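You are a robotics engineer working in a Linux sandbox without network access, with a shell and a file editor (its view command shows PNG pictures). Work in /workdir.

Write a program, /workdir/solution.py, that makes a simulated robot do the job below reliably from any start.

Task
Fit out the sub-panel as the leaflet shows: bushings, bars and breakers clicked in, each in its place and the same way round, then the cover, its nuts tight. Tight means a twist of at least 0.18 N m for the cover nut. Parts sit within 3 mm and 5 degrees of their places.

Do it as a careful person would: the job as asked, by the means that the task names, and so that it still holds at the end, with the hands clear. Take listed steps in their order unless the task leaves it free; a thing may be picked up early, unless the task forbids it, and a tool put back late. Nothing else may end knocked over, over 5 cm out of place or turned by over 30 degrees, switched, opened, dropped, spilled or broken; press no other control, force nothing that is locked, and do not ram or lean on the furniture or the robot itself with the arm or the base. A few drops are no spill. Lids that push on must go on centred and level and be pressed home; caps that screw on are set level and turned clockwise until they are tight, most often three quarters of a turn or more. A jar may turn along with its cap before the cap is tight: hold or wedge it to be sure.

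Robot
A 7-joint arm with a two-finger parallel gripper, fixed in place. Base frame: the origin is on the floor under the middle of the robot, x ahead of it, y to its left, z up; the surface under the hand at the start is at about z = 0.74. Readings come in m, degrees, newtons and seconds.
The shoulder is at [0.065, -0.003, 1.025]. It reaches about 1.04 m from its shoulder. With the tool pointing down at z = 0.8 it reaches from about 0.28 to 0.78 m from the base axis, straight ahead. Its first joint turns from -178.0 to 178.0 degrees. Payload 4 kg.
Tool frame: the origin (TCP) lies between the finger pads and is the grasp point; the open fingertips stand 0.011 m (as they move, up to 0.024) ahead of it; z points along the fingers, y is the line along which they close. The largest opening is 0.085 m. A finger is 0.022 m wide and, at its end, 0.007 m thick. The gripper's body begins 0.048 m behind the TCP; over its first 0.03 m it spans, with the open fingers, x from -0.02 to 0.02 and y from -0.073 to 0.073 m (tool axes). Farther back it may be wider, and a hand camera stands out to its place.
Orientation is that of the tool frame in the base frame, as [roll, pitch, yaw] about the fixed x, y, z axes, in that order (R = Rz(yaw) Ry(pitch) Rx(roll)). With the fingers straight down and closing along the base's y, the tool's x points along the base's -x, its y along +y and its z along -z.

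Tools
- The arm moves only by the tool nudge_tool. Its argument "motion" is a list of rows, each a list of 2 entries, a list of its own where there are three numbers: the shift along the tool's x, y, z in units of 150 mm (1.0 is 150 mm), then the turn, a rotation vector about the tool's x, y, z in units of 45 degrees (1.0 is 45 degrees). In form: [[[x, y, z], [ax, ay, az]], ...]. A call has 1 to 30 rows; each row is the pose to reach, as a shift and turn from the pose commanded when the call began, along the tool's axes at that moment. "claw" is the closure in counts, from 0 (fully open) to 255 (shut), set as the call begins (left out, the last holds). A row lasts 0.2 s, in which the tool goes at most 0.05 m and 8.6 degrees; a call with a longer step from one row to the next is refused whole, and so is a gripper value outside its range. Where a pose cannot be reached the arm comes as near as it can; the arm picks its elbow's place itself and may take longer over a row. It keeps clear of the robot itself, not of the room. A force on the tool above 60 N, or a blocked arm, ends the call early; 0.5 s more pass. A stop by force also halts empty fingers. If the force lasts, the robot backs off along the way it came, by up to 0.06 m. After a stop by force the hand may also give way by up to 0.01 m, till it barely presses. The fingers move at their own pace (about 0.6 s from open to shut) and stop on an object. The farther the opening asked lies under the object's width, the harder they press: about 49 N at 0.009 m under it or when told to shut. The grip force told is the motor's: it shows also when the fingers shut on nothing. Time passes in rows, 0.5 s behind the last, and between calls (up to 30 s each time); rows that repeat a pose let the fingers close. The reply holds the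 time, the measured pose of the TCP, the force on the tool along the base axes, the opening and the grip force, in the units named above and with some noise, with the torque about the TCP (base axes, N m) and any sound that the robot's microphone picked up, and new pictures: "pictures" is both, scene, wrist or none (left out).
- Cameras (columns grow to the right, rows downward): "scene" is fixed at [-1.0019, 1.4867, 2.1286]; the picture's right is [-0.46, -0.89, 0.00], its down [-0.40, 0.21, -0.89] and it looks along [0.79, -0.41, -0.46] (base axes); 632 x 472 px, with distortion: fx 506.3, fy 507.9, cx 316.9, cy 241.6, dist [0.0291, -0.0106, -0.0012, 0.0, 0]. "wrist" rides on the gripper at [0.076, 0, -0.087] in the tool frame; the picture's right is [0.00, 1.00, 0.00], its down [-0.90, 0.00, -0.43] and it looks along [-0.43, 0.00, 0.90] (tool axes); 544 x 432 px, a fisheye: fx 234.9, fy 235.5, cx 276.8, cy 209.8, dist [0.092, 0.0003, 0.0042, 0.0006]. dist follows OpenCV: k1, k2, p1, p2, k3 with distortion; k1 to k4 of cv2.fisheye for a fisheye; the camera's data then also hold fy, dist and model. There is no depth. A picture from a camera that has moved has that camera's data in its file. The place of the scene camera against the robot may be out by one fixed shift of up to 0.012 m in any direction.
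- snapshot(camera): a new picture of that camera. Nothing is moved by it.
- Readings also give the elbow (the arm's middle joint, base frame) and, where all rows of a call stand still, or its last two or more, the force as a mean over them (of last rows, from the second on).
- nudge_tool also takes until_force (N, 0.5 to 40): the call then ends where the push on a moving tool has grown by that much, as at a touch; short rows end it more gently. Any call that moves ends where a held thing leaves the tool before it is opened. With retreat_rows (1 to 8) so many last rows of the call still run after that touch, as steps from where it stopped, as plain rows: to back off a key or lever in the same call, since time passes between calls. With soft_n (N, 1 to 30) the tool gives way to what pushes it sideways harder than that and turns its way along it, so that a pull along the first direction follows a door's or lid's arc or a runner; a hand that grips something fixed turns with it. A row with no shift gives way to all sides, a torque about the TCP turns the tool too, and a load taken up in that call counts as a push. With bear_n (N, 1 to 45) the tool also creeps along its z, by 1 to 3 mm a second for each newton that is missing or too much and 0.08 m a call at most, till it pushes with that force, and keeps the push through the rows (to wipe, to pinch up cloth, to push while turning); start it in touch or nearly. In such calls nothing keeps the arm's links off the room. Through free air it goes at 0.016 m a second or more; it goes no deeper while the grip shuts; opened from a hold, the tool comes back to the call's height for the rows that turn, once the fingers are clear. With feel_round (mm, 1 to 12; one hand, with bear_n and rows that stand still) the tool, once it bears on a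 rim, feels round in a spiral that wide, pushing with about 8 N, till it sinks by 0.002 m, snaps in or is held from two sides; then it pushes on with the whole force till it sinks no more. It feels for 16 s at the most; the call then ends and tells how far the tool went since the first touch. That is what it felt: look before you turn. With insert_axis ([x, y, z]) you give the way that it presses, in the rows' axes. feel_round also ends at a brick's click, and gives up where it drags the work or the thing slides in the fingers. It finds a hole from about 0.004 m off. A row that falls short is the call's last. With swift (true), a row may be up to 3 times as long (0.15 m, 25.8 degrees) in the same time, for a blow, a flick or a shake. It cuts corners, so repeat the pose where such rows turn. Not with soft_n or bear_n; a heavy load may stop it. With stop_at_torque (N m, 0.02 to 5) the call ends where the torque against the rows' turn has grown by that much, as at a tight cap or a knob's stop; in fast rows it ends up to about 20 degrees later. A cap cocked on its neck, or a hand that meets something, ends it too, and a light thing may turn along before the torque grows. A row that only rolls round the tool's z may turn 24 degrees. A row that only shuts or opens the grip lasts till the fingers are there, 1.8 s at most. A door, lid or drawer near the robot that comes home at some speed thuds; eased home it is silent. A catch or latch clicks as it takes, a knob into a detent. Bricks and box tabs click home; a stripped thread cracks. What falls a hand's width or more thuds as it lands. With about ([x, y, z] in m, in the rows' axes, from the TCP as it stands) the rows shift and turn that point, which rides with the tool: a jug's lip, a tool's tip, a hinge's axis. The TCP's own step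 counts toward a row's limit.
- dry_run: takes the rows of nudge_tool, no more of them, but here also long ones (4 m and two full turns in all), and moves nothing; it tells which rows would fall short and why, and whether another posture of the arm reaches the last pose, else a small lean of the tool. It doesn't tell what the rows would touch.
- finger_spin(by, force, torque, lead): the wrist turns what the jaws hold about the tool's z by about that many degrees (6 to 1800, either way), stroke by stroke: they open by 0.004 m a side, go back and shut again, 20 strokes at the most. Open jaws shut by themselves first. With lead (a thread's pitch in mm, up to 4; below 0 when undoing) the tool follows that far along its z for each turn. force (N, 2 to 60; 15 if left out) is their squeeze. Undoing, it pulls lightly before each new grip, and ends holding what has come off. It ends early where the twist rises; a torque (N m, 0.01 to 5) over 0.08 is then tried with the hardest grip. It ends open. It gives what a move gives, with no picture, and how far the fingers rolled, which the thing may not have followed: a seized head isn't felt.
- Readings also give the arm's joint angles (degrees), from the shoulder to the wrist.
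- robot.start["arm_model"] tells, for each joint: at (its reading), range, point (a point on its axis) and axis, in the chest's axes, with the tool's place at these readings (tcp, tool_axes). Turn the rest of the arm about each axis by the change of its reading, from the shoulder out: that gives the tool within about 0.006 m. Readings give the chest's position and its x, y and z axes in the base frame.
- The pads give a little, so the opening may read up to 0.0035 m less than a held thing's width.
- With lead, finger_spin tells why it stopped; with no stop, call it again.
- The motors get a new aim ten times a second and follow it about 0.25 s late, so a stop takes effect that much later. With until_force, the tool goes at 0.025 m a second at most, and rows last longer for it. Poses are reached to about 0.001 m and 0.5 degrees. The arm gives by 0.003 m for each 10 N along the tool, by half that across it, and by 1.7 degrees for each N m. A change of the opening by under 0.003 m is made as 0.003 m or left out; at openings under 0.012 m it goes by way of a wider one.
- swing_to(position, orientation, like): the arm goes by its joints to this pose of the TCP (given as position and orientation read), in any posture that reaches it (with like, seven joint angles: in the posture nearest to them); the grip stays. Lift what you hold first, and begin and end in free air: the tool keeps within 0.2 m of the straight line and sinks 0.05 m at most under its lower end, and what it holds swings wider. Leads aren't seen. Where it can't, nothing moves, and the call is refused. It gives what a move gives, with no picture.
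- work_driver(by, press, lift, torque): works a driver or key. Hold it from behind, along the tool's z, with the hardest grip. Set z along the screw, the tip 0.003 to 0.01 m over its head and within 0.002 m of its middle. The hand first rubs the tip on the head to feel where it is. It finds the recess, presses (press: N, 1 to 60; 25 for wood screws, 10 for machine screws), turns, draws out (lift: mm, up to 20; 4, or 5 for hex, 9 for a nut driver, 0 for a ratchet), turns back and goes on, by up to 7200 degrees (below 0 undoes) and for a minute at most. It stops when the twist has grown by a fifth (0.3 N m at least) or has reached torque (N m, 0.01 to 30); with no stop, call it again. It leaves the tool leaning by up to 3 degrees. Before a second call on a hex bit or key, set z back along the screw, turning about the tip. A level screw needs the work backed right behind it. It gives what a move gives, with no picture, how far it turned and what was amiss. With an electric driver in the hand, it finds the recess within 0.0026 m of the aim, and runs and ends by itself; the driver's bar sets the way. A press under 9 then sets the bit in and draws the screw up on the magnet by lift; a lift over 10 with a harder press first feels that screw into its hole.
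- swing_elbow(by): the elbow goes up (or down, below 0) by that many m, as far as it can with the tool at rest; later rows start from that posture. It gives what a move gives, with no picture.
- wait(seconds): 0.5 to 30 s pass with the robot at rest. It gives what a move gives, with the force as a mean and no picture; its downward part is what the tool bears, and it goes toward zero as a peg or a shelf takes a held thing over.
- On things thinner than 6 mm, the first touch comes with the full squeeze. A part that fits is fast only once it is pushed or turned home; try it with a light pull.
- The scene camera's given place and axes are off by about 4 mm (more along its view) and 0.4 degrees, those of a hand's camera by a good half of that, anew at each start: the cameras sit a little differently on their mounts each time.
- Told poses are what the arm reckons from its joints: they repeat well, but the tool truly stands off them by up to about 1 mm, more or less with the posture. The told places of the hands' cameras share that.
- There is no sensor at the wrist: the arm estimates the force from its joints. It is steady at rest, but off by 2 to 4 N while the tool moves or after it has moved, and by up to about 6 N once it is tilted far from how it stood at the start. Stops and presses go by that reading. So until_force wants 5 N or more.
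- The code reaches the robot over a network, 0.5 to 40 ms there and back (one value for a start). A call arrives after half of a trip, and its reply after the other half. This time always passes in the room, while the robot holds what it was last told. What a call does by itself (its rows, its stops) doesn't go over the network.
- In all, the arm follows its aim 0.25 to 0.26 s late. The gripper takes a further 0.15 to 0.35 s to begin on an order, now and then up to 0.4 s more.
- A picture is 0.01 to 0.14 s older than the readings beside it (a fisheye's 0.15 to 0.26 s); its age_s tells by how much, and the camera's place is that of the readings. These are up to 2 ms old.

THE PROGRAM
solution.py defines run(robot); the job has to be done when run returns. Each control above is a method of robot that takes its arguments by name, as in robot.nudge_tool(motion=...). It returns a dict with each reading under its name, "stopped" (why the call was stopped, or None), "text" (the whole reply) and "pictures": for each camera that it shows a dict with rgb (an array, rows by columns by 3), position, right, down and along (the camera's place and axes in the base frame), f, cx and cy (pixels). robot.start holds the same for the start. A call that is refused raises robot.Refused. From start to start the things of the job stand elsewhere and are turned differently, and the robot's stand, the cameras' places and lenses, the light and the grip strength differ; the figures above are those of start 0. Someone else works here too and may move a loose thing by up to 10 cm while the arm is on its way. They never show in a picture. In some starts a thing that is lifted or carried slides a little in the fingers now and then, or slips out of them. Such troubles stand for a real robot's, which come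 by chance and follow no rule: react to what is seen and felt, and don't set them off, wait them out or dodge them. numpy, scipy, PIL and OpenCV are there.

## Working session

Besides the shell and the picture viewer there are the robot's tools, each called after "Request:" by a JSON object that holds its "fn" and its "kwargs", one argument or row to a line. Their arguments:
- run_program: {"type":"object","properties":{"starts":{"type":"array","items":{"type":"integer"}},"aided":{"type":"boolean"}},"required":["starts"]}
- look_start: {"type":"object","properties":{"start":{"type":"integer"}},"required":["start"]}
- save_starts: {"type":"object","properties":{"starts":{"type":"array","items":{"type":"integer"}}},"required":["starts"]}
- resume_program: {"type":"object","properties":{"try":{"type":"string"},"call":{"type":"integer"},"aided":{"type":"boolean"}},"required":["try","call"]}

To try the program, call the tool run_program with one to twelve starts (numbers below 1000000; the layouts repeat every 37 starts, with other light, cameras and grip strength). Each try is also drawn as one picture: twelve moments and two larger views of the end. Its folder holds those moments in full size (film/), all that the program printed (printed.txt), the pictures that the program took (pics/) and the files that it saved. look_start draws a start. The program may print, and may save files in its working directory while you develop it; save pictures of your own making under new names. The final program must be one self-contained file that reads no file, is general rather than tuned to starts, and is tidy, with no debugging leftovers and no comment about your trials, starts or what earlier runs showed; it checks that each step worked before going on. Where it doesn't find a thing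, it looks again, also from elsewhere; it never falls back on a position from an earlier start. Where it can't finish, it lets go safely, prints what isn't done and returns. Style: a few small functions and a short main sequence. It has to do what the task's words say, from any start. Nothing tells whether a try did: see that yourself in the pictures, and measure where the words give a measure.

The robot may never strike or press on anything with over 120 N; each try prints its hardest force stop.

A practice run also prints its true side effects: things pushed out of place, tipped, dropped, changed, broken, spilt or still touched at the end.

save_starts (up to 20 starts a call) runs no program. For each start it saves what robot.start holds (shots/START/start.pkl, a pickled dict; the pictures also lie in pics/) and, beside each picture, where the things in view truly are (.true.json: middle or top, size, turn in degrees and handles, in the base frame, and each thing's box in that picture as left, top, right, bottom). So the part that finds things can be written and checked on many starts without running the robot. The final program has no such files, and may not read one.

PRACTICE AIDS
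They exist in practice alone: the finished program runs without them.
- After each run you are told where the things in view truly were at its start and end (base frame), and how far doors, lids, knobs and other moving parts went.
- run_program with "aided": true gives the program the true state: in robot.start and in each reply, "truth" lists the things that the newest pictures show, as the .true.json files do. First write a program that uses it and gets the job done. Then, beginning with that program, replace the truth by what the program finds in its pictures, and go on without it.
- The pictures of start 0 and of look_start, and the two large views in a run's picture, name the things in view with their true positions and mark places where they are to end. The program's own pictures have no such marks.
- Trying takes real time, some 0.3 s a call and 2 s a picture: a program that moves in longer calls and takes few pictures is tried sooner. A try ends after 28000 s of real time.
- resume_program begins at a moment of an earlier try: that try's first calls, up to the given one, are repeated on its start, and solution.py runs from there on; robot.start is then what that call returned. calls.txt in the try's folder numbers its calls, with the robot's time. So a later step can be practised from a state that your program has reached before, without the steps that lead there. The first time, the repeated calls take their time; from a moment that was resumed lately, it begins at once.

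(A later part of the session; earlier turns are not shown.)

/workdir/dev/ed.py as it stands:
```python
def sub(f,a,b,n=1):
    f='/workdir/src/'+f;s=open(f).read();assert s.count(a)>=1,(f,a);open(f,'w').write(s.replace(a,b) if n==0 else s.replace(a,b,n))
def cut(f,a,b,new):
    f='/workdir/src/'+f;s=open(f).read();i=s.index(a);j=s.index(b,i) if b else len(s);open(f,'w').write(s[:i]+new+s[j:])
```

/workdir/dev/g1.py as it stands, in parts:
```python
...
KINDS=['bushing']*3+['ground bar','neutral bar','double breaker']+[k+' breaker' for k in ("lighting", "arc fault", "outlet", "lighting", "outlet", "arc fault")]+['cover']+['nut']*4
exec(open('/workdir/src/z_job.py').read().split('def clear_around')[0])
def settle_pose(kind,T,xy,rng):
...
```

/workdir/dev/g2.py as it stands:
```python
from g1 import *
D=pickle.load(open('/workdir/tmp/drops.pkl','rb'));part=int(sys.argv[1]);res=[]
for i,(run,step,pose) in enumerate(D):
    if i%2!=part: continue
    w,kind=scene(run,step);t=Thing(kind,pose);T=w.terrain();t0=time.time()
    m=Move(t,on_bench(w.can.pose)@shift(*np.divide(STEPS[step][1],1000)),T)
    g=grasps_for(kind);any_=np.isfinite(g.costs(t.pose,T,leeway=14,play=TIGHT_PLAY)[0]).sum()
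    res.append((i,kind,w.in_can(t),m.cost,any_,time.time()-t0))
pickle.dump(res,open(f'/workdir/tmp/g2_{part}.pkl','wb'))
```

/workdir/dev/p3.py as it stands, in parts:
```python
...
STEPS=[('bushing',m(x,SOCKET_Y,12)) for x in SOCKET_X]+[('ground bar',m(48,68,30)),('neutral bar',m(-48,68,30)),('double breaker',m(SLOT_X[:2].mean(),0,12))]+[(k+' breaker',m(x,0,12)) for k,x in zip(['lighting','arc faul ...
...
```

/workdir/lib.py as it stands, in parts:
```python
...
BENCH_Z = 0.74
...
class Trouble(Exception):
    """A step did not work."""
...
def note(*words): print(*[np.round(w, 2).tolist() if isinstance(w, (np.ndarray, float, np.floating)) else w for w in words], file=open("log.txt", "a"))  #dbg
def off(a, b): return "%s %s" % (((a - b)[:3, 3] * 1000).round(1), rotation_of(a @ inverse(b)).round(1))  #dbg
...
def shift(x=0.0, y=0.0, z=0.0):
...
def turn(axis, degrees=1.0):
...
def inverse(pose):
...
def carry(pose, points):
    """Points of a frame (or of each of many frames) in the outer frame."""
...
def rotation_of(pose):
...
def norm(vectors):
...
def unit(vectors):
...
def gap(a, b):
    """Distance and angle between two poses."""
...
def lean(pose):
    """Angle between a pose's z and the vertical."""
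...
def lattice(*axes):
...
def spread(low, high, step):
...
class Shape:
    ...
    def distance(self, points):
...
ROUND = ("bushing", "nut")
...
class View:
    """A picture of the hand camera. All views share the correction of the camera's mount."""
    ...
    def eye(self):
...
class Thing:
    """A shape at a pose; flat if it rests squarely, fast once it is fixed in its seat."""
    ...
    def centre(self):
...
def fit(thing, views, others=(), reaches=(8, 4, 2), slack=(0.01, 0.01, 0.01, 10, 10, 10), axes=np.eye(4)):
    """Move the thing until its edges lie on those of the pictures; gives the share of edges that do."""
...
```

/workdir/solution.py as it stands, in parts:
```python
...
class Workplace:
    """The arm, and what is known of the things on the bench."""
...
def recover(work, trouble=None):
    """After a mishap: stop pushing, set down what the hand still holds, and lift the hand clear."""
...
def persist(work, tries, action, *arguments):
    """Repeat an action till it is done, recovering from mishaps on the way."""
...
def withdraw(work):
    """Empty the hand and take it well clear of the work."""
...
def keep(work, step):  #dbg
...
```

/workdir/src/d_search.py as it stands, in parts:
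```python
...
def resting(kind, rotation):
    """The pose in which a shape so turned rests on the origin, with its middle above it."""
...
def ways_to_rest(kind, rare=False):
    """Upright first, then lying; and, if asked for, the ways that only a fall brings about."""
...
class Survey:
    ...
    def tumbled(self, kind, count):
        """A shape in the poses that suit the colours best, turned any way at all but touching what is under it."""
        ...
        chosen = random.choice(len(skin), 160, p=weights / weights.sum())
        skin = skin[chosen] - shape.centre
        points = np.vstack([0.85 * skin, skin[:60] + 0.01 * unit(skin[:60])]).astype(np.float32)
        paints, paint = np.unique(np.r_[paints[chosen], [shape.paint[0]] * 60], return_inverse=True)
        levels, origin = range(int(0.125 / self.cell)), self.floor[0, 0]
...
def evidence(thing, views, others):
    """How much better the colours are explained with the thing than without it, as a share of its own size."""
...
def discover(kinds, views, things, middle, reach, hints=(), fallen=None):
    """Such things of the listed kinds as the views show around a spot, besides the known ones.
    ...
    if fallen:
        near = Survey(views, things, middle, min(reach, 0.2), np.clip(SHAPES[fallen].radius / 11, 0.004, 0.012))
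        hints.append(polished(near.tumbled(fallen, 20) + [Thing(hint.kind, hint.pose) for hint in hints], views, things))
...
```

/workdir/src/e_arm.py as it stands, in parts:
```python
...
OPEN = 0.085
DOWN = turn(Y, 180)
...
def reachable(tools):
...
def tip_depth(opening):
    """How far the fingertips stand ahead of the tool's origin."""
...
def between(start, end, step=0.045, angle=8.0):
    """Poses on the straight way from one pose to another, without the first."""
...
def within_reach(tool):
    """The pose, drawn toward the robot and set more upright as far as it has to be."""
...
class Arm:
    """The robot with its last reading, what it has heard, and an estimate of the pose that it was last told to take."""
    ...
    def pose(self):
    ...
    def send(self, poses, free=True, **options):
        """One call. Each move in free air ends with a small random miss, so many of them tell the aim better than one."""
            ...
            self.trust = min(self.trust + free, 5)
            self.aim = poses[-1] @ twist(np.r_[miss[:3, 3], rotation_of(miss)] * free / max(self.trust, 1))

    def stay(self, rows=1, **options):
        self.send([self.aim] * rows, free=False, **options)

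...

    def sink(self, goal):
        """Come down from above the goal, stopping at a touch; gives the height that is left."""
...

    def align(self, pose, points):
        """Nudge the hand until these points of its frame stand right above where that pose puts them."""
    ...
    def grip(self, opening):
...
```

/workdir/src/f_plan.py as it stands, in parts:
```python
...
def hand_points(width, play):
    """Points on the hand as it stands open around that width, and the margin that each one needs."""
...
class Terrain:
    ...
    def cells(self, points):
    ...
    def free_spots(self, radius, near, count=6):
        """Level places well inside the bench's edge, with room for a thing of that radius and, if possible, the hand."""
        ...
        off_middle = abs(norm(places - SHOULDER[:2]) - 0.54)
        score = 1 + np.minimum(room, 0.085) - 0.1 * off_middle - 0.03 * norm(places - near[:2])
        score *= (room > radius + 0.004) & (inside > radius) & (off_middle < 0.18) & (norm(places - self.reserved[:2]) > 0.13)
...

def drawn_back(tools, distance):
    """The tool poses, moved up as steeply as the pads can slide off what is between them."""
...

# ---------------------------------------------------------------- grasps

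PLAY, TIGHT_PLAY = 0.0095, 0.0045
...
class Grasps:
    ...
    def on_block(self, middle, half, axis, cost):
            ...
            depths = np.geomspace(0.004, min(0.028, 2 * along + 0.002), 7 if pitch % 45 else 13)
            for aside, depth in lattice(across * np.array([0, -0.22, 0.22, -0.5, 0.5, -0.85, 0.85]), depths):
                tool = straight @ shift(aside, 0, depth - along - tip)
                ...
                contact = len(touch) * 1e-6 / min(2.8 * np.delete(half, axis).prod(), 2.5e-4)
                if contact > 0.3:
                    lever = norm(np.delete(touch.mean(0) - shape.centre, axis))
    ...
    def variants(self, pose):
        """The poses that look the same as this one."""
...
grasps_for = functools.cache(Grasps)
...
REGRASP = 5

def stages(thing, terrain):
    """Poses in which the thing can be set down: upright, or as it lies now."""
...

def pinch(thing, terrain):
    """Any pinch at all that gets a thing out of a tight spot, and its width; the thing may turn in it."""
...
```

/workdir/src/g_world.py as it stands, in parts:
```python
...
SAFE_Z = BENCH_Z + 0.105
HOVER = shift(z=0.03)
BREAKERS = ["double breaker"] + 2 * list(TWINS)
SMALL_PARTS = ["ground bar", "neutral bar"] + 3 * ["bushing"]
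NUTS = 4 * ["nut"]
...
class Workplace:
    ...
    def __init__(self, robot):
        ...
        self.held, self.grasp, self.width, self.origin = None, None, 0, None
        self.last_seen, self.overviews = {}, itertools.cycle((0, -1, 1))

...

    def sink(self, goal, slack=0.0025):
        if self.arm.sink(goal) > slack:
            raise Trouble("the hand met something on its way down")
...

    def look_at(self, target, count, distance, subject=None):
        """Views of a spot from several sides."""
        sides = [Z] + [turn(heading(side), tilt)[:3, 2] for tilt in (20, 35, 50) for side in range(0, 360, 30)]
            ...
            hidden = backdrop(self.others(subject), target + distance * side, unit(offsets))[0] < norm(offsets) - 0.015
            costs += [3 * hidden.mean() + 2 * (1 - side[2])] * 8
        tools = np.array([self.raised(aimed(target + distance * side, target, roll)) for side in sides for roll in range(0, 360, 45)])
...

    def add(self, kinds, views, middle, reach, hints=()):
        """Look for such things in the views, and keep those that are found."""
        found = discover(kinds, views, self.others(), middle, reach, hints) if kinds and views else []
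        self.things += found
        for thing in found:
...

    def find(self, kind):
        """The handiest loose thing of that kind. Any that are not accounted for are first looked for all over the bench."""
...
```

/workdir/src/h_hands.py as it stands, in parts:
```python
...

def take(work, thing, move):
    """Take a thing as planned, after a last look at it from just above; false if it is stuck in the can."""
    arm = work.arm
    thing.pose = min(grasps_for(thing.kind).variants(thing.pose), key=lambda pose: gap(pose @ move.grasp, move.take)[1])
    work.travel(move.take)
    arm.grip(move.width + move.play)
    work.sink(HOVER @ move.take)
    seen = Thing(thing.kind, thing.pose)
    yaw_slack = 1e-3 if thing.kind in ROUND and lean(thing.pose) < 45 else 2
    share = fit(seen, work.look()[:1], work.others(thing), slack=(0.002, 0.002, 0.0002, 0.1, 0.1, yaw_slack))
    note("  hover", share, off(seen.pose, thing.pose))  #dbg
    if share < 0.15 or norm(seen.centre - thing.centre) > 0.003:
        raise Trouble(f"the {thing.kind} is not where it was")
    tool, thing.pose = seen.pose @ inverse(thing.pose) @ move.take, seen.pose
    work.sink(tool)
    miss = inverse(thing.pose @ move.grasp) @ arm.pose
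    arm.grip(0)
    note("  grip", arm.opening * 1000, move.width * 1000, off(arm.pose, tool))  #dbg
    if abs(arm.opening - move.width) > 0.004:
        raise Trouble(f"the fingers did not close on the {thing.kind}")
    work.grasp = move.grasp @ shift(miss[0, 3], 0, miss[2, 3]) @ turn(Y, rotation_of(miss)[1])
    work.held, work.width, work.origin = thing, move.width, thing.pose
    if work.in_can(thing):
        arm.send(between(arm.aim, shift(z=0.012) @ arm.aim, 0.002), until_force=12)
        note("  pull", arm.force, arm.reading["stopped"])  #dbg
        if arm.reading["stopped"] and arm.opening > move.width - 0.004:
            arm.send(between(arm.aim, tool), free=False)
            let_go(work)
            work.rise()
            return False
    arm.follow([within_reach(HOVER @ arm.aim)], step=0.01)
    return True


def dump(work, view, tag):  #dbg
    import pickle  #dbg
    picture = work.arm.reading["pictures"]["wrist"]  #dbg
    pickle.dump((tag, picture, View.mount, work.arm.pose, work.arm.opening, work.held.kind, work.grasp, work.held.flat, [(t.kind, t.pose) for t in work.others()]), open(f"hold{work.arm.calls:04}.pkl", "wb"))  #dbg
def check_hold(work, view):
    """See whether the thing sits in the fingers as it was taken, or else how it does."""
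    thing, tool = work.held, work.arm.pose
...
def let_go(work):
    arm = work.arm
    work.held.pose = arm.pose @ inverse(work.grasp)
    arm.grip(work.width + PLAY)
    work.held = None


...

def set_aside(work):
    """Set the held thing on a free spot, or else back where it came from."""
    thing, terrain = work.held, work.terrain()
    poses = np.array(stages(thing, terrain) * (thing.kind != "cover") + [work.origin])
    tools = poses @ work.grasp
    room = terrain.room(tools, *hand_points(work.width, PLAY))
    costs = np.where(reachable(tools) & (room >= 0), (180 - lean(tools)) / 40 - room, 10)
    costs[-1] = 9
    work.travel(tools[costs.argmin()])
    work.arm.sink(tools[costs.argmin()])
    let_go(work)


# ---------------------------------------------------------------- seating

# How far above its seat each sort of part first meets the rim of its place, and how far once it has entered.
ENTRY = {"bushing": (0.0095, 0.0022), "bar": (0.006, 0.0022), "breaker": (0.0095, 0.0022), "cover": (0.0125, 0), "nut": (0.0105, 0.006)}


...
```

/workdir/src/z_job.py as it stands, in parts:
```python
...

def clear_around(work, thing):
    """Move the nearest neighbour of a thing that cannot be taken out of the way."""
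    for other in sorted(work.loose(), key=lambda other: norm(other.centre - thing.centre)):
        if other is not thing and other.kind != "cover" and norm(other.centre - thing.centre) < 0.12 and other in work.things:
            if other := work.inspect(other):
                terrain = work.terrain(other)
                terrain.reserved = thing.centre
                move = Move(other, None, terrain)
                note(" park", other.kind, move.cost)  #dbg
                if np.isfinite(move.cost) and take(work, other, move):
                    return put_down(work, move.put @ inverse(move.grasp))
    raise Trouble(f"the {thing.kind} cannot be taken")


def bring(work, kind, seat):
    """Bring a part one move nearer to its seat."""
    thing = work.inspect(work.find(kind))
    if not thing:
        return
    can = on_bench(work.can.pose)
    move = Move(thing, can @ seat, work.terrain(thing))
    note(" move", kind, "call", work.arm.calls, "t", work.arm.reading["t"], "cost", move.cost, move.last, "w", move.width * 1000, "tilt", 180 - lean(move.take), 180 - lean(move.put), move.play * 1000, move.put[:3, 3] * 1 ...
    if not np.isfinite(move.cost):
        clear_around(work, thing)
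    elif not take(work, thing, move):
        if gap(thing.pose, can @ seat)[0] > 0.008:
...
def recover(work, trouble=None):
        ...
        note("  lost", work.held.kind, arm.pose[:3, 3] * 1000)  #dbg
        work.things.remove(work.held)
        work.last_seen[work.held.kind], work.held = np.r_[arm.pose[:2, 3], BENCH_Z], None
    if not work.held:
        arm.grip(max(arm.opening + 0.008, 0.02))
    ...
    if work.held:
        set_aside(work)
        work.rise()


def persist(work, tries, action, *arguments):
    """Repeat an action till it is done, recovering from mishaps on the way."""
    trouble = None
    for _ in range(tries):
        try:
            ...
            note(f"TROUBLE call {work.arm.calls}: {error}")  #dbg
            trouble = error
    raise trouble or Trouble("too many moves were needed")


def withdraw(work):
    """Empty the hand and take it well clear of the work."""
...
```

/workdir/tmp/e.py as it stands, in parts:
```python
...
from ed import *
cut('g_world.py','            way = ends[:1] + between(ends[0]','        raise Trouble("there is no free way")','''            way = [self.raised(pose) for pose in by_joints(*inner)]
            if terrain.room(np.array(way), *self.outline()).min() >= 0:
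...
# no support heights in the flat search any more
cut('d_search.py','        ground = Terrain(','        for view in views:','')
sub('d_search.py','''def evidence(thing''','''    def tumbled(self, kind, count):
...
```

```bash
cd /workdir && python3 - <<'E'
import sys;sys.path.insert(0,'dev')
from ed import *
# ---- planning
cut('f_plan.py','def drawn_back','# ---------------------------------------------------------------- grasps','''def way_out(tools):
    """The steepest direction in which the pads can slide off what is between them."""
    return unit(Z - tools[..., 2, 1, None] * tools[..., :3, 1])


def drawn_back(tools, distance):
    drawn = tools.copy()
    drawn[..., :3, 3] += distance * way_out(tools)
    return drawn


''')
sub('f_plan.py','lattice(across * np.array([0,','lattice(max(across, 0.012) * np.array([0,')
sub('f_plan.py','                if contact > 0.3:','                if contact > 0.3 and np.ptp(touch[:, 0]) >= 0.006 * (self.kind in ROUND):')
sub('f_plan.py','score = 1 + np.minimum(room, 0.085) -','score = 1 + np.minimum(room, 0.085) + 0.4 * np.minimum(inside, 0.09) -')
cut('f_plan.py','def stages(','def pinch','''def placings(thing, rests, terrain):
    """Poses on free spots for a thing that rests in one of these ways."""
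    poses = []
    for rest in rests:
        radius = norm(carry(rest, thing.shape.skin(0.01))[:, :2]).max()
        yaws = [0] if thing.kind in ROUND and abs(rest[2, 2]) > 0.999 else range(0, 360, 30)
        poses += [spot @ turn(Z, yaw) @ rest for spot in terrain.free_spots(radius, thing.centre) for yaw in yaws]
    return poses


def stages(thing, terrain):
    """Poses in which a thing can be set down: upright or as it lies now, and in any way if it has tumbled."""
    rests = ways_to_rest(thing.kind, True)
    if lean(thing.pose) < 20:
        rests = rests[:1]
    elif thing.flat and lean(thing.pose) < 120:
        rests = [rests[0], max(rests, key=lambda rest: rest[2, :3] @ thing.pose[2, :3]) if "breaker" in thing.kind else rests[1]]
    return placings(thing, rests, terrain)


class Move:
    """The first move of the cheapest way to a goal or, with no goal, to any free spot."""

    def __init__(self, thing, goal, terrain):
        grasps, slant = grasps_for(thing.kind), 0.22 if thing.flat else 0.72
        (wide, starts), (tight, tight_starts) = (grasps.costs(thing.pose, terrain, 40, 14, play, slant) for play in (PLAY, TIGHT_PLAY))
        here = np.where(np.isfinite(wide), wide, tight + 3)
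        direct, ends = grasps.costs(thing.pose if goal is None else goal, terrain, tilt_scale=14)
        direct = np.where(grasps.central & (goal is not None), direct, np.inf) + grasps.flaws
        straight, staged = direct + (0 if thing.flat or thing.kind == "cover" else 30), np.full(len(here), np.inf)
        if np.isfinite(here).any() and (here + straight).min() >= REGRASP + direct.min() and (stops := stages(thing, terrain)):
            there = np.array([grasps.costs(pose, terrain)[0] for pose in stops])
            for _ in range(3):
                onward = REGRASP + (there + np.minimum(direct, staged)).min(1, keepdims=True)
                via = there + grasps.flaws + (0 if goal is None else onward)
                staged = via.min(0)
        total = here + np.minimum(straight, staged)
        best = total.argmin()
        self.cost, self.last = total[best], straight[best] <= staged[best]
        if not self.last:
            ends = grasps.costs(stops[via[:, best].argmin()], terrain)[1]
        self.grasp, self.width, self.put, self.doubt = grasps.tools[best], grasps.widths[best], ends[best], 0.004
        self.take, self.play = (starts[best], PLAY) if np.isfinite(wide[best]) else (tight_starts[best], TIGHT_PLAY)


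''')
cut('f_plan.py','def pinch',None,'''class Pinch:
    """Any grasp at all that gets a thing out of a tight spot. The thing may turn in it."""

    def __init__(self, thing, terrain):
        random, self.cost, self.play = np.random.default_rng(), np.inf, TIGHT_PLAY
        skin = carry(thing.pose, thing.shape.skin(max(thing.shape.radius / 20, 0.002))).astype(np.float32)
        for _ in range(200):
            tools, widths, skews = self.some(skin, random)
            for width in set(widths):
                tried, (points, margins) = tools[widths == width] @ shift(z=-tip_depth(width)), hand_points(width, 0.002)
                room = np.min([terrain.room(drawn_back(tried, back), points, margins // 2) for back in (0, 0.015, 0.04)], 0)
                costs = np.where(reachable(tried) & (room >= 0), 3 * skews[widths == width] + (180 - lean(tried)) / 60 - 0.3 * room, np.inf)
                if costs.min() < self.cost:
                    self.cost, self.take, self.width, self.doubt = costs.min(), tried[costs.argmin()], width, 0.6 * width
                    self.grasp = inverse(grasps_for(thing.kind).variants(thing.pose)[0]) @ self.take

    @staticmethod
    def some(skin, random, count=500):
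        """Random poses of the fingertips whose pads face each other across the skin, their widths and how askew they are."""
        turns = Rotation.from_euler("zyx", np.c_[random.uniform(0, 7, count), random.normal(0, 0.45, (count, 2))])
        tools = np.tile(np.eye(4), (count, 1, 1))
        tools[:, :3, :3], tools[:, :3, 3] = turns.as_matrix() @ DOWN[:3, :3], random.normal(random.choice(skin, count), 0.004)
        x, y, z = np.moveaxis(carry(inverse(tools).astype(np.float32), skin), -1, 0)
        inner, pad, outer = ((abs(x) < 0.011 + more) & (z < more) for more in (-0.0025, 0, 0.0015))
        (low, high), (lowest, highest) = ((y.min(1, where=held, initial=1), y.max(1, where=held, initial=-1)) for held in (inner, outer))
        touches = [pad & (abs(y - side[:, None]) < 0.001) for side in (low, high)]
        skews = norm(np.subtract(*[np.c_[(x * touch).sum(1), (z * touch).sum(1)] / (touch.sum(1)[:, None] + 1e-9) for touch in touches]))
        widths = np.ceil((highest - lowest) / 0.002) * 0.002
        sound = (high - low > widths - 0.005) & (skews < 0.35 * (high - low)) & (widths < 0.078) & (z.min(1, where=abs(x) < 0.02, initial=0) > -0.04)
        tools[:, :3, 3] += tools[:, :3, 1] * (highest + lowest)[:, None] / 2
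        return tools[sound], widths[sound], skews[sound] / widths[sound]
''')
# ---- tumbled ring
sub('d_search.py','''        skin = skin[chosen] - shape.centre
        points = np.vstack([0.85 * skin, skin[:60] + 0.01 * unit(skin[:60])]).astype(np.float32)
''','''        halo = skin + 2 * max(self.cell, 0.005) * unit(skin - shape.centre)
        halo = random.choice(halo[shape.distance(halo) > self.cell], 60)
        points = np.vstack([0.85 * (skin[chosen] - shape.centre), halo - shape.centre]).astype(np.float32)
''')
sub('d_search.py',"min(reach, 0.2), np.clip","min(reach, 0.25), np.clip")
# ---- arm
cut('e_arm.py','    def sink(self, goal):','    def align','''    def sink(self, goal, up=Z):
        """Come down from above the goal, stopping at a touch; gives the way that is left."""
        for _ in range(3):
            height = max((self.aim - goal)[:3, 3] @ up, 0.001)
            way = [within_reach(shift(*(z * up)) @ goal) for z in spread(0, height, max(0.005, height / 25))[-2::-1]]
            self.send(between(self.aim, way[0]) + way[1:], until_force=9)
            left = (self.pose - goal)[:3, 3] @ up
            if not self.reading["stopped"] or left < 0.002 or left > height - 0.002:
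                break
        return left

''')
# ---- world
sub('g_world.py','''    def sink(self, goal, slack=0.0025):
        if self.arm.sink(goal) > slack:''','''    def sink(self, goal, up=Z, slack=0.0025):
        if self.arm.sink(goal, up) > slack:''')
sub('g_world.py',"self.last_seen, self.overviews = {}, itertools.cycle((0, -1, 1))","self.leads, self.overviews, self.random = {}, itertools.cycle((0, -1, 1)), np.random.default_rng(0)")
sub('g_world.py','''    def look_at(self, target, count, distance, subject=None):
        """Views of a spot from several sides."""''','''    def look_at(self, target, count, distance, subject=None, variety=0.0):
        """Views of a spot from several sides."""''')
sub('g_world.py',"2 * (1 - side[2])] * 8","2 * (1 - side[2]) + variety * self.random.random()] * 8")
cut('g_world.py','    def add(self, kinds','        self.things += found','''    def over_bench(self, thing):
        """Whether a thing is among the others, rather than on the robot or beyond the bench."""
        if self.bench is None:
            return True
        known = np.vstack([self.bench] + [carry(other.pose, other.shape.corners) for other in self.things])
        outline = cv2.convexHull(known[:, :2].astype(np.float32))
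        return cv2.pointPolygonTest(outline, thing.centre[:2].tolist(), True) > -0.1 and norm(thing.centre[:2]) > 0.25

    def add(self, kinds, views, middle, reach, hints=(), fallen=None):
        """Look for such things in the views, and keep those that are found."""
        found = discover(kinds, views, self.others(), middle, reach, hints, fallen) if kinds and views else []
        if fallen: dump_search(self, kinds, views, middle, reach, hints, fallen)  #dbg
        found = [thing for thing in found if self.over_bench(thing)]
''')
cut('g_world.py','    def find(self, kind):',None,'''    def areas(self):
        return [thing for kind in ("parts board", "can", "cover board") for thing in self.things if thing.kind == kind]

    def lose(self, thing):
        """Give up a thing's place; the search for it will begin right under it."""
        self.things = [other for other in self.things if other is not thing]
        points, terrain = carry(thing.pose, thing.shape.skin(0.01)), self.terrain()
        thing.pose = shift(z=-max((points[:, 2] - terrain.heights.take(terrain.cells(points))).min(), 0)) @ thing.pose
        self.leads[thing.kind] = [thing] + self.areas()

    def find(self, kind):
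        """The handiest loose thing of that kind. Any that are not accounted for are first looked for all over the bench."""
        group = next((kinds for kinds in (BREAKERS, SMALL_PARTS, NUTS) if kind in kinds), [kind])
        leads = self.leads.setdefault(kind, self.areas())
        while leads and kind in self.missing(group):
            lead = leads.pop(0)
            note("  search", kind, lead.centre * 1000)  #dbg
            views = self.look_at(lead.centre, 5, 0.27, variety=0.5)
            self.add(self.missing(group), views, lead.centre, 0.33, [lead] * (lead.kind == kind), kind)
        known = [thing for thing in self.loose() if thing.kind == kind]
        if not known:
            del self.leads[kind]
            raise Trouble(f"no {kind} was found")
        return known[0] if len(known) == 1 else min(known, key=lambda thing: (
            not self.in_can(thing), 5 * (lean(thing.pose) > 45) + grasps_for(kind).costs(thing.pose, self.terrain(thing), leeway=14)[0].min()))

    def inspect(self, thing):
        """Look closely at a thing and its neighbours; gives the thing as it is found now, or None."""
        middle, askew = thing.centre, not thing.flat and (thing.kind != "cover" or self.in_can(thing))
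        views = self.look_at(middle, 4 if askew else 2, max(0.2, 1.5 * thing.shape.radius), thing, 0.5 * askew)
        gone = [thing]
        for other in self.loose():
            if other is not thing and norm(other.centre - middle) < 0.17:
                gain, size = evidence(other, views, self.others(other))
                if gain < 0.05 * size and size > other.shape.radius ** 2:
                    note("  gone", other.kind, gain / size)  #dbg
                    gone.append(other)
        self.things = [other for other in self.things if other not in gone]
        reach = 0.12 + thing.shape.radius + 0.1 * (len(gone) > 1)
        found = self.add([other.kind for other in gone], views, middle, reach, [thing], thing.kind if askew else None)
        found = min((other for other in found if other.kind == thing.kind), key=lambda other: norm(other.centre - middle), default=None)
        if found: note("  inspected", off(found.pose, thing.pose))  #dbg
        if not found and not askew:
            self.lose(thing)
        return self.inspect(found) if found and thing.flat and not found.flat else found
def dump_search(work, kinds, views, middle, reach, hints, fallen):  #dbg
    import pickle  #dbg
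    pickle.dump((kinds, views, View.mount, [(t.kind, t.pose) for t in work.others()], middle, reach, [(t.kind, t.pose) for t in hints], fallen), open(f"search{work.arm.calls:04}.pkl", "wb"))  #dbg
''')
# ---- hands
cut('h_hands.py','def take(','def dump(','''def take(work, thing, move):
    """Take a thing as planned, after a last look at it from just above; false if it is stuck in the can."""
    arm = work.arm
    thing.pose = min(grasps_for(thing.kind).variants(thing.pose), key=lambda pose: gap(pose @ move.grasp, move.take)[1])
    above = drawn_back(move.take, 0.03 + 0.04 * abs(move.take[2, 1]))
    work.travel(above)
    arm.grip(move.width + move.play)
    work.sink(above)
    seen = Thing(thing.kind, thing.pose)
    yaw_slack = 1e-3 if thing.kind in ROUND and abs(thing.pose[2, 2]) > 0.7 else 2
    share = fit(seen, work.look()[:1], work.others(thing), slack=(0.002, 0.002, 0.0002, 0.1, 0.1, yaw_slack))
    note("  hover", share, off(seen.pose, thing.pose))  #dbg
    if share < 0.15 or norm(seen.centre - thing.centre) > 0.003:
        raise Trouble(f"the {thing.kind} is not where it was")
    tool, thing.pose = seen.pose @ inverse(thing.pose) @ move.take, seen.pose
    work.sink(tool, way_out(tool))
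    miss = inverse(thing.pose @ move.grasp) @ arm.pose
    arm.grip(0)
    note("  grip", arm.opening * 1000, move.width * 1000, off(arm.pose, tool))  #dbg
    if abs(arm.opening - move.width) > move.doubt:
        raise Trouble(f"the fingers did not close on the {thing.kind}")
    work.grasp = move.grasp @ shift(miss[0, 3], 0, miss[2, 3]) @ turn(Y, rotation_of(miss)[1])
    work.held, work.width, work.origin = thing, min(move.width, arm.opening + 0.002), thing.pose
    if work.in_can(thing):
        return draw_out(work, tool)
    work.climb(0.03)
    return True


def draw_out(work, tool):
    """Pull the held thing gently up out of the can; if it resists, let go of it again and give false."""
    arm = work.arm
    height = max(work.can.pose[2, 3] + 0.075 - carry(work.held.pose, work.held.shape.corners)[:, 2].min(), 0.015)
    arm.send([within_reach(shift(z=z) @ arm.aim) for z in spread(0, height, height / 25)[1:]], until_force=12)
    note("  pull", arm.force, arm.reading["stopped"])  #dbg
    if not arm.reading["stopped"]:
        return True
    if arm.opening < work.width - 0.004:
        raise Trouble(arm.reading["stopped"])
    arm.sink(tool)
    let_go(work)
    work.rise()
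    return False


''')
sub('h_hands.py','''    let_go(work)
    work.rise()


def set_aside''','''    work.held.flat = True
    let_go(work)
    work.rise()


def set_aside''')
cut('h_hands.py','def set_aside','# ---------------------------------------------------------------- seating','''def set_aside(work):
    """Set the held thing on a free spot, squarely if the grasp allows; or else back where it came from."""
    thing, terrain = work.held, work.terrain()
    as_taken = resting(thing.kind, shift(*-work.origin[:3, 3]) @ work.origin)
    choices = [placings(thing, rests, terrain) * (thing.kind != "cover") for rests in (ways_to_rest(thing.kind, True), [as_taken])]
    tools = np.array(choices[0] + choices[1] + [work.origin]) @ work.grasp
    room = terrain.room(tools, *hand_points(work.width, PLAY))
    costs = np.where(reachable(tools) & (room >= 0) & (lean(tools) > 124), (180 - lean(tools)) / 40 - room, 20)
    costs[len(choices[0]):] += 4
    costs[-1] = 19
    work.travel(tools[costs.argmin()])
    work.arm.sink(tools[costs.argmin()])
    let_go(work)
    thing.flat = False
    work.rise()


''')
# ---- job
cut('z_job.py','def clear_around','def bring','''def clear_around(work, thing):
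    """Move the nearest neighbour of a thing out of the way; true if there was one that could be moved."""
    for other in sorted(work.loose(), key=lambda other: norm(other.centre - thing.centre)):
        near = norm(other.centre - thing.centre) < 0.12 and work.in_can(other) == work.in_can(thing)
        if near and other is not thing and other.kind != "cover" and other in work.things and (other := work.inspect(other)):
            terrain = work.terrain(other)
            terrain.reserved = thing.centre
            move = Move(other, None, terrain)
            note(" park", other.kind, move.cost)  #dbg
            if np.isfinite(move.cost) and take(work, other, move):
                put_down(work, move.put @ inverse(move.grasp))
                return True
    return False


def pinch_out(work, thing):
    """Get a thing out of a tight spot with whatever grasp there is room for."""
    pinch = Pinch(thing, work.terrain(thing))
    note(" pinch", pinch.cost, getattr(pinch, "width", 0))  #dbg
    if not np.isfinite(pinch.cost) or not take(work, thing, pinch):
        raise Trouble(f"the {thing.kind} cannot be taken")
    set_aside(work)


''')
sub('z_job.py','''        clear_around(work, thing)
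''','''        if not clear_around(work, thing):
            pinch_out(work, thing)
''')
sub('z_job.py','''        work.things.remove(work.held)
        work.last_seen[work.held.kind], work.held = np.r_[arm.pose[:2, 3], BENCH_Z], None
''','''        work.held.pose = arm.pose @ inverse(work.grasp)
        work.lose(work.held)
        work.held = None
''')
sub('z_job.py','''        set_aside(work)
        work.rise()
''','''        set_aside(work)
''')
sub('z_job.py','''    trouble = None
    for _ in range(tries):''','''    trouble, troubles = None, Counter()
    for _ in range(tries):''')
sub('z_job.py','''            trouble = error
''','''            trouble = error
            troubles[str(error)] += 1
            if troubles[str(error)] > 5:
                break
''')
sub('g_world.py','HOVER = shift(z=0.03)\n','')
E
grep -n "HOVER\|last_seen" src/*.py; ./build.sh; sed -i 's/any_=np.isfinite(g.costs(t.pose,T,leeway=14,play=TIGHT_PLAY)\[0\]).sum()/any_=1 if np.isfinite(m.cost) else int(np.isfinite(Pinch(t,T).cost))/' dev/g2.py;  export OMP_NUM_THREADS=1 OPENBLAS_NUM_THREADS=1; (python3 dev/g2.py 0 & python3 dev/g2.py 1; wait); python3 dev/g3.py; grep -h "lost\|leaves\|left the\|slip" runs/020_start*/log.txt | head -8
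```

```text
bushing 54 in can 52 planned 35 graspable 48 time [6.5 8.4]
bar 36 in can 32 planned 26 graspable 35 time [ 2.  10.7]
breaker 90 in can 83 planned 90 graspable 90 time [3.8 8.5]
6 bushing 2 [-32. -91.  23.] [-0.54  0.7  -0.47] 0
9 ground bar 3 [-2. 64. 41.] [-0.23 -0.47 -0.85] 1
13 neutral bar 4 [104.  44.  26.] [ 0.48 -0.88  0.  ] 1
14 neutral bar 4 [-38. -71.  23.] [-0.3  -0.32 -0.9 ] 1
36 bushing 2 [-29. -71.  16.] [ 0.37  0.92 -0.12] 0
38 bushing 2 [-107.  -62.   19.] [ 0. -0.  1.] 1
41 ground bar 3 [109. -41.  25.] [ 0.    0.85 -0.52] 1
43 neutral bar 4 [-85.  14.  41.] [ 0.54  0.2  -0.82] 1
66 bushing 2 [-92. -65.  19.] [ 0. -0.  1.] 1
67 bushing 2 [ 93. -64.  16.] [-0.91 -0.4  -0.12] 0
69 ground bar 3 [-16. -93.  38.] [-0.73  0.45  0.51] 1
71 ground bar 3 [91. 69. 42.] [ 0.06 -1.    0.07] 1
90 bushing 0 [-86. -64.  24.] [ 0.43  0.8  -0.41] 1
91 bushing 0 [ 79. -91.  37.] [-0.02  0.31 -0.95] 1
93 bushing 1 [ 76. -92.  31.] [ 0.24 -0.93  0.29] 1
94 bushing 1 [ 30. -81.  19.] [ 0. -0. -1.] 1
95 bushing 1 [-81. -92.  52.] [0.04 0.2  0.98] 1
98 bushing 2 [-92. -62.  19.] [-0.  0.  1.] 1
100 ground bar 3 [-90. -75.  28.] [-0.41 -0.22  0.88] 0
103 neutral bar 4 [-84.  77.  44.] [ 0.48  0.69 -0.54] 1
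120 bushing 0 [-90. -61.  19.] [ 0. -0. -1.] 1
121 bushing 0 [-30. -86.  20.] [-0.8   0.39 -0.46] 1
124 bushing 1 [102. -63.  16.] [ 0.26  0.96 -0.12] 0
126 bushing 2 [-103.  -61.   29.] [ 0.5  -0.76  0.4 ] 0
151 bushing 0 [ 87. -61.  19.] [ 0.  0. -1.] 1
156 bushing 2 [ 74. -92.  32.] [-0.82  0.33 -0.46] 1
157 bushing 2 [-80. -92.  58.] [0.37 0.05 0.93] 1
158 bushing 2 [-32. -91.  19.] [-0.  0.  1.] 0
161 ground bar 3 [ 37. -87.  37.] [-0.85  0.53 -0.  ] 1
    ! 140 thud stopped in row 4: the held thing left the tool; the commanded pose is  [1.7, -0.4, 1.0]
TROUBLE call 140: the arm fell short (stopped in row 4: the held thing left the tool; the commanded pose is now the measured one)
  lost bushing [399.1, 340.4, 889.3]
    ! 214  stopped in row 6: the held thing left the tool; the commanded pose is  [0.6, -1.7, 0.8]
TROUBLE call 214: the arm fell short (stopped in row 6: the held thing left the tool; the commanded pose is now the measured one)
  lost bushing [691.6, 103.6, 886.9]
    ! 307  stopped in row 3: the held thing left the tool; the commanded pose is  [1.1, 1.7, -0.1]
TROUBLE call 307: the arm fell short (stopped in row 3: the held thing left the tool; the commanded pose is now the measured one)
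```

```bash
cd /workdir && python3 - <<'E'
import sys;sys.path.insert(0,'dev')
from ed import *
sub('e_arm.py','''rotation_of(miss)] * free / max(self.trust, 1))
''','''rotation_of(miss)] * free / max(self.trust, 1))
        if "left the tool" in (self.reading["stopped"] or ""):
            raise Trouble("a part slipped out of the fingers")
''')
sub('h_hands.py','''    if arm.opening < work.width - 0.004:
        raise Trouble(arm.reading["stopped"])
''','')
E
cat > dev/harness.py <<'E'

# ---- dev only: let parts go on purpose to exercise the recovery
import os, re, time, traceback
START = int(re.findall(r"start(\d+)", os.getcwd())[-1]) if "start" in os.getcwd() else int(time.time())
RNG = np.random.default_rng(START + SEED)
H = dict(mode=None, work=None, left=0)
real_send = Arm.send
def send(self, poses, free=True, **options):
    work = H["work"]
    if work and work.held and H["mode"] and H["left"] and free and "bear_n" not in options and work.held.flat is not None and not H.get("busy"):
        centres = np.array([carry(inverse(work.can.pose) @ p @ inverse(work.grasp), work.held.shape.centre[None])[0] for p in poses])
        mode, value = H["mode"]; at = None
        from_can = (abs(carry(inverse(work.can.pose) @ work.origin, work.held.shape.centre[None])[0, :2]) < (0.125, 0.11)).all()
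        inside = (abs(centres[:, :2]) < np.array([0.125, 0.11]) - value * 0.07 + 0.015).all(1)
        if from_can: pass
        elif mode == "can" and inside.any(): at = int(inside.argmax())
        elif mode in ("sink", "can") and "until_force" in options and (abs(centres[:, :2]) < (0.125, 0.11)).all(): at = int(value * 0.6 * len(poses))
        elif mode == "any":
            run = H["run"] + np.cumsum([gap(a, b)[0] for a, b in itertools.pairwise([self.aim] + list(poses))]); H["run"] = run[-1]
            if run[-1] > value * 0.25 + 0.02: at = int((run > value * 0.25 + 0.02).argmax())
        if at is not None:
            H["mode"], H["left"] = None, H["left"] - 1
            at = max(at - 1, 0)
            if at: real_send(self, poses[:at], free, **options)
            rest = between(self.aim, poses[at]) + list(poses[at + 1:at + 2])
            real_send(self, rest, free, claw=int(np.clip(255 * (1 - (work.width + 0.012) / OPEN), 0, 255)))
            self.stay(3); self.grip(0)
            note("DROP", mode, work.held.kind, "call", self.calls, (centres[at] * 1000).round(), self.sounds[-20:])
            arm_drop(work.held.kind)
            raise Trouble(f"forced drop {self.calls}")
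    return real_send(self, poses, free, **options)
Arm.send = send
def arm_drop(kind):
    H["mode"], H["run"] = (RNG.choice(["can", "sink", "any"], p=(.55, .15, .3)), RNG.random()), 0
def run(robot):
    work = H["work"] = Workplace(robot)
    t0 = time.time()
    persist(work, 3, Workplace.survey)
    for step, drops in PLAN[START]:
        if time.time() - t0 > LIMIT: break
        keep(work, step); H["left"] = drops; arm_drop(STEPS[step][0])
        try:
            persist(work, 14, advance, *STEPS[step])
            note("OK", step, "real", round(time.time() - t0), "cpu", round(time.process_time()))
        except Exception as error:
            note("FAILED", step, repr(error), "" if isinstance(error, Trouble) else traceback.format_exc())
            H["left"] = 0
            with suppress(Exception): recover(work, error)
    withdraw(work)
E
cat > dev/plan1.py <<'E'
SEED, LIMIT = 0, 4800
A = [(12, 2), (13, 2), (14, 1), (15, 1), (16, 1)]
B = [(0, 2), (1, 1), (2, 2), (3, 2), (4, 2), (5, 1), (6, 1)]
C = [(0, 0), (1, 0), (3, 0), (5, 2), (6, 1), (7, 1), (8, 2), (9, 1), (10, 1), (11, 1)]
PLAN = {9: A, 10: A, 11: A, 12: A, 13: B, 15: B, 16: B, 17: B, 18: C, 19: C, 21: C, 24: C}
E
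./build.sh; cat dev/plan1.py dev/harness.py | sed 's/troubles\[str(error)\] > 5/XX/' >> solution.py; sed -i 's/troubles\[str(error)\] > 5/troubles[str(error)] > (1 if "was found" in str(error) else 3)/' solution.py; python3 -m pyflakes solution.py 2>/dev/null | head; python3 -c "
import ast;ast.parse(open('solution.py').read())"; cat dev/p3.py | head -40
```

```text
from vt import *
def flat(s):
    View.mount,L=pickle.load(open(f'/workdir/tmp/flat{s}.pkl','rb'));K=[Thing(k,p) for k,p,_ in L]
    for t in K: t.flat=True
    return K
m=lambda x,y,z:shift(x/1000,y/1000,z/1000)
STEPS=[('bushing',m(x,SOCKET_Y,12)) for x in SOCKET_X]+[('ground bar',m(48,68,30)),('neutral bar',m(-48,68,30)),('double breaker',m(SLOT_X[:2].mean(),0,12))]+[(k+' breaker',m(x,0,12)) for k,x in zip(['lighting','arc fault','outlet','lighting','outlet','arc fault'],SLOT_X[2:])]+[('cover',m(0,0,70))]+[('nut',m(x,y,72)) for x,y in STUDS]
def bench_of(s,K):
    return footprints(K)
if __name__=='__main__':
  for s in map(int,sys.argv[1:]):
    K=flat(s);can=K[0];done=[];out=[];t0=time.time();B=bench_of(s,K)
    for kind,seat in STEPS:
        goal=can.pose@seat;C=[t for t in K if t.kind==kind and t not in done]
        if not C: out.append('NO '+kind);continue
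        t=min(C,key=lambda t:(lean(t.pose)>45,norm(t.centre-SHOULDER)));g=grasps_for(kind);o=''
        for k in range(6):
            T=Terrain([x for x in K if x is not t],B);M=Move(t,goal,T);c=M.cost
            if k==0: o+='%s:%.0f'%(kind[:3],c)
            if not np.isfinite(c):
                o=o.upper()+'(r%.2f here%d goal%d)'%(np.hypot(*(t.centre-SHOULDER)[:2]),np.isfinite(g.costs(t.pose,T,leeway=14)[0]).sum(),np.isfinite(g.costs(goal,T)[0][g.central]).sum())
                for n in sorted([x for x in K if x is not t and x not in done and x.kind.split()[-1] in HOLDS and norm(x.centre-t.centre)<.12],key=lambda x:norm(x.centre-t.centre)):
                    M=Move(n,None,Terrain([x for x in K if x is not n],B))
                    if np.isfinite(M.cost): n.pose=M.put@inverse(M.grasp);o+='PARK '+n.kind[:3];break
                else: break
                continue
            t.pose=M.put@inverse(M.grasp)
            if c>4: o+='[w%.0f %.0f>%.0f%s]'%(M.width*1000,180-lean(M.take),180-lean(M.put),' TIGHT'*(M.play<.005))
            if M.last: break
        t.pose=goal;done.append(t)
        if c>8 or '(' in o or 'TIGHT' in o or k>1 or 'cov' in o: out.append(o)
    print(s,'%.0fs'%(time.time()-t0),' '.join(out),flush=True)
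```

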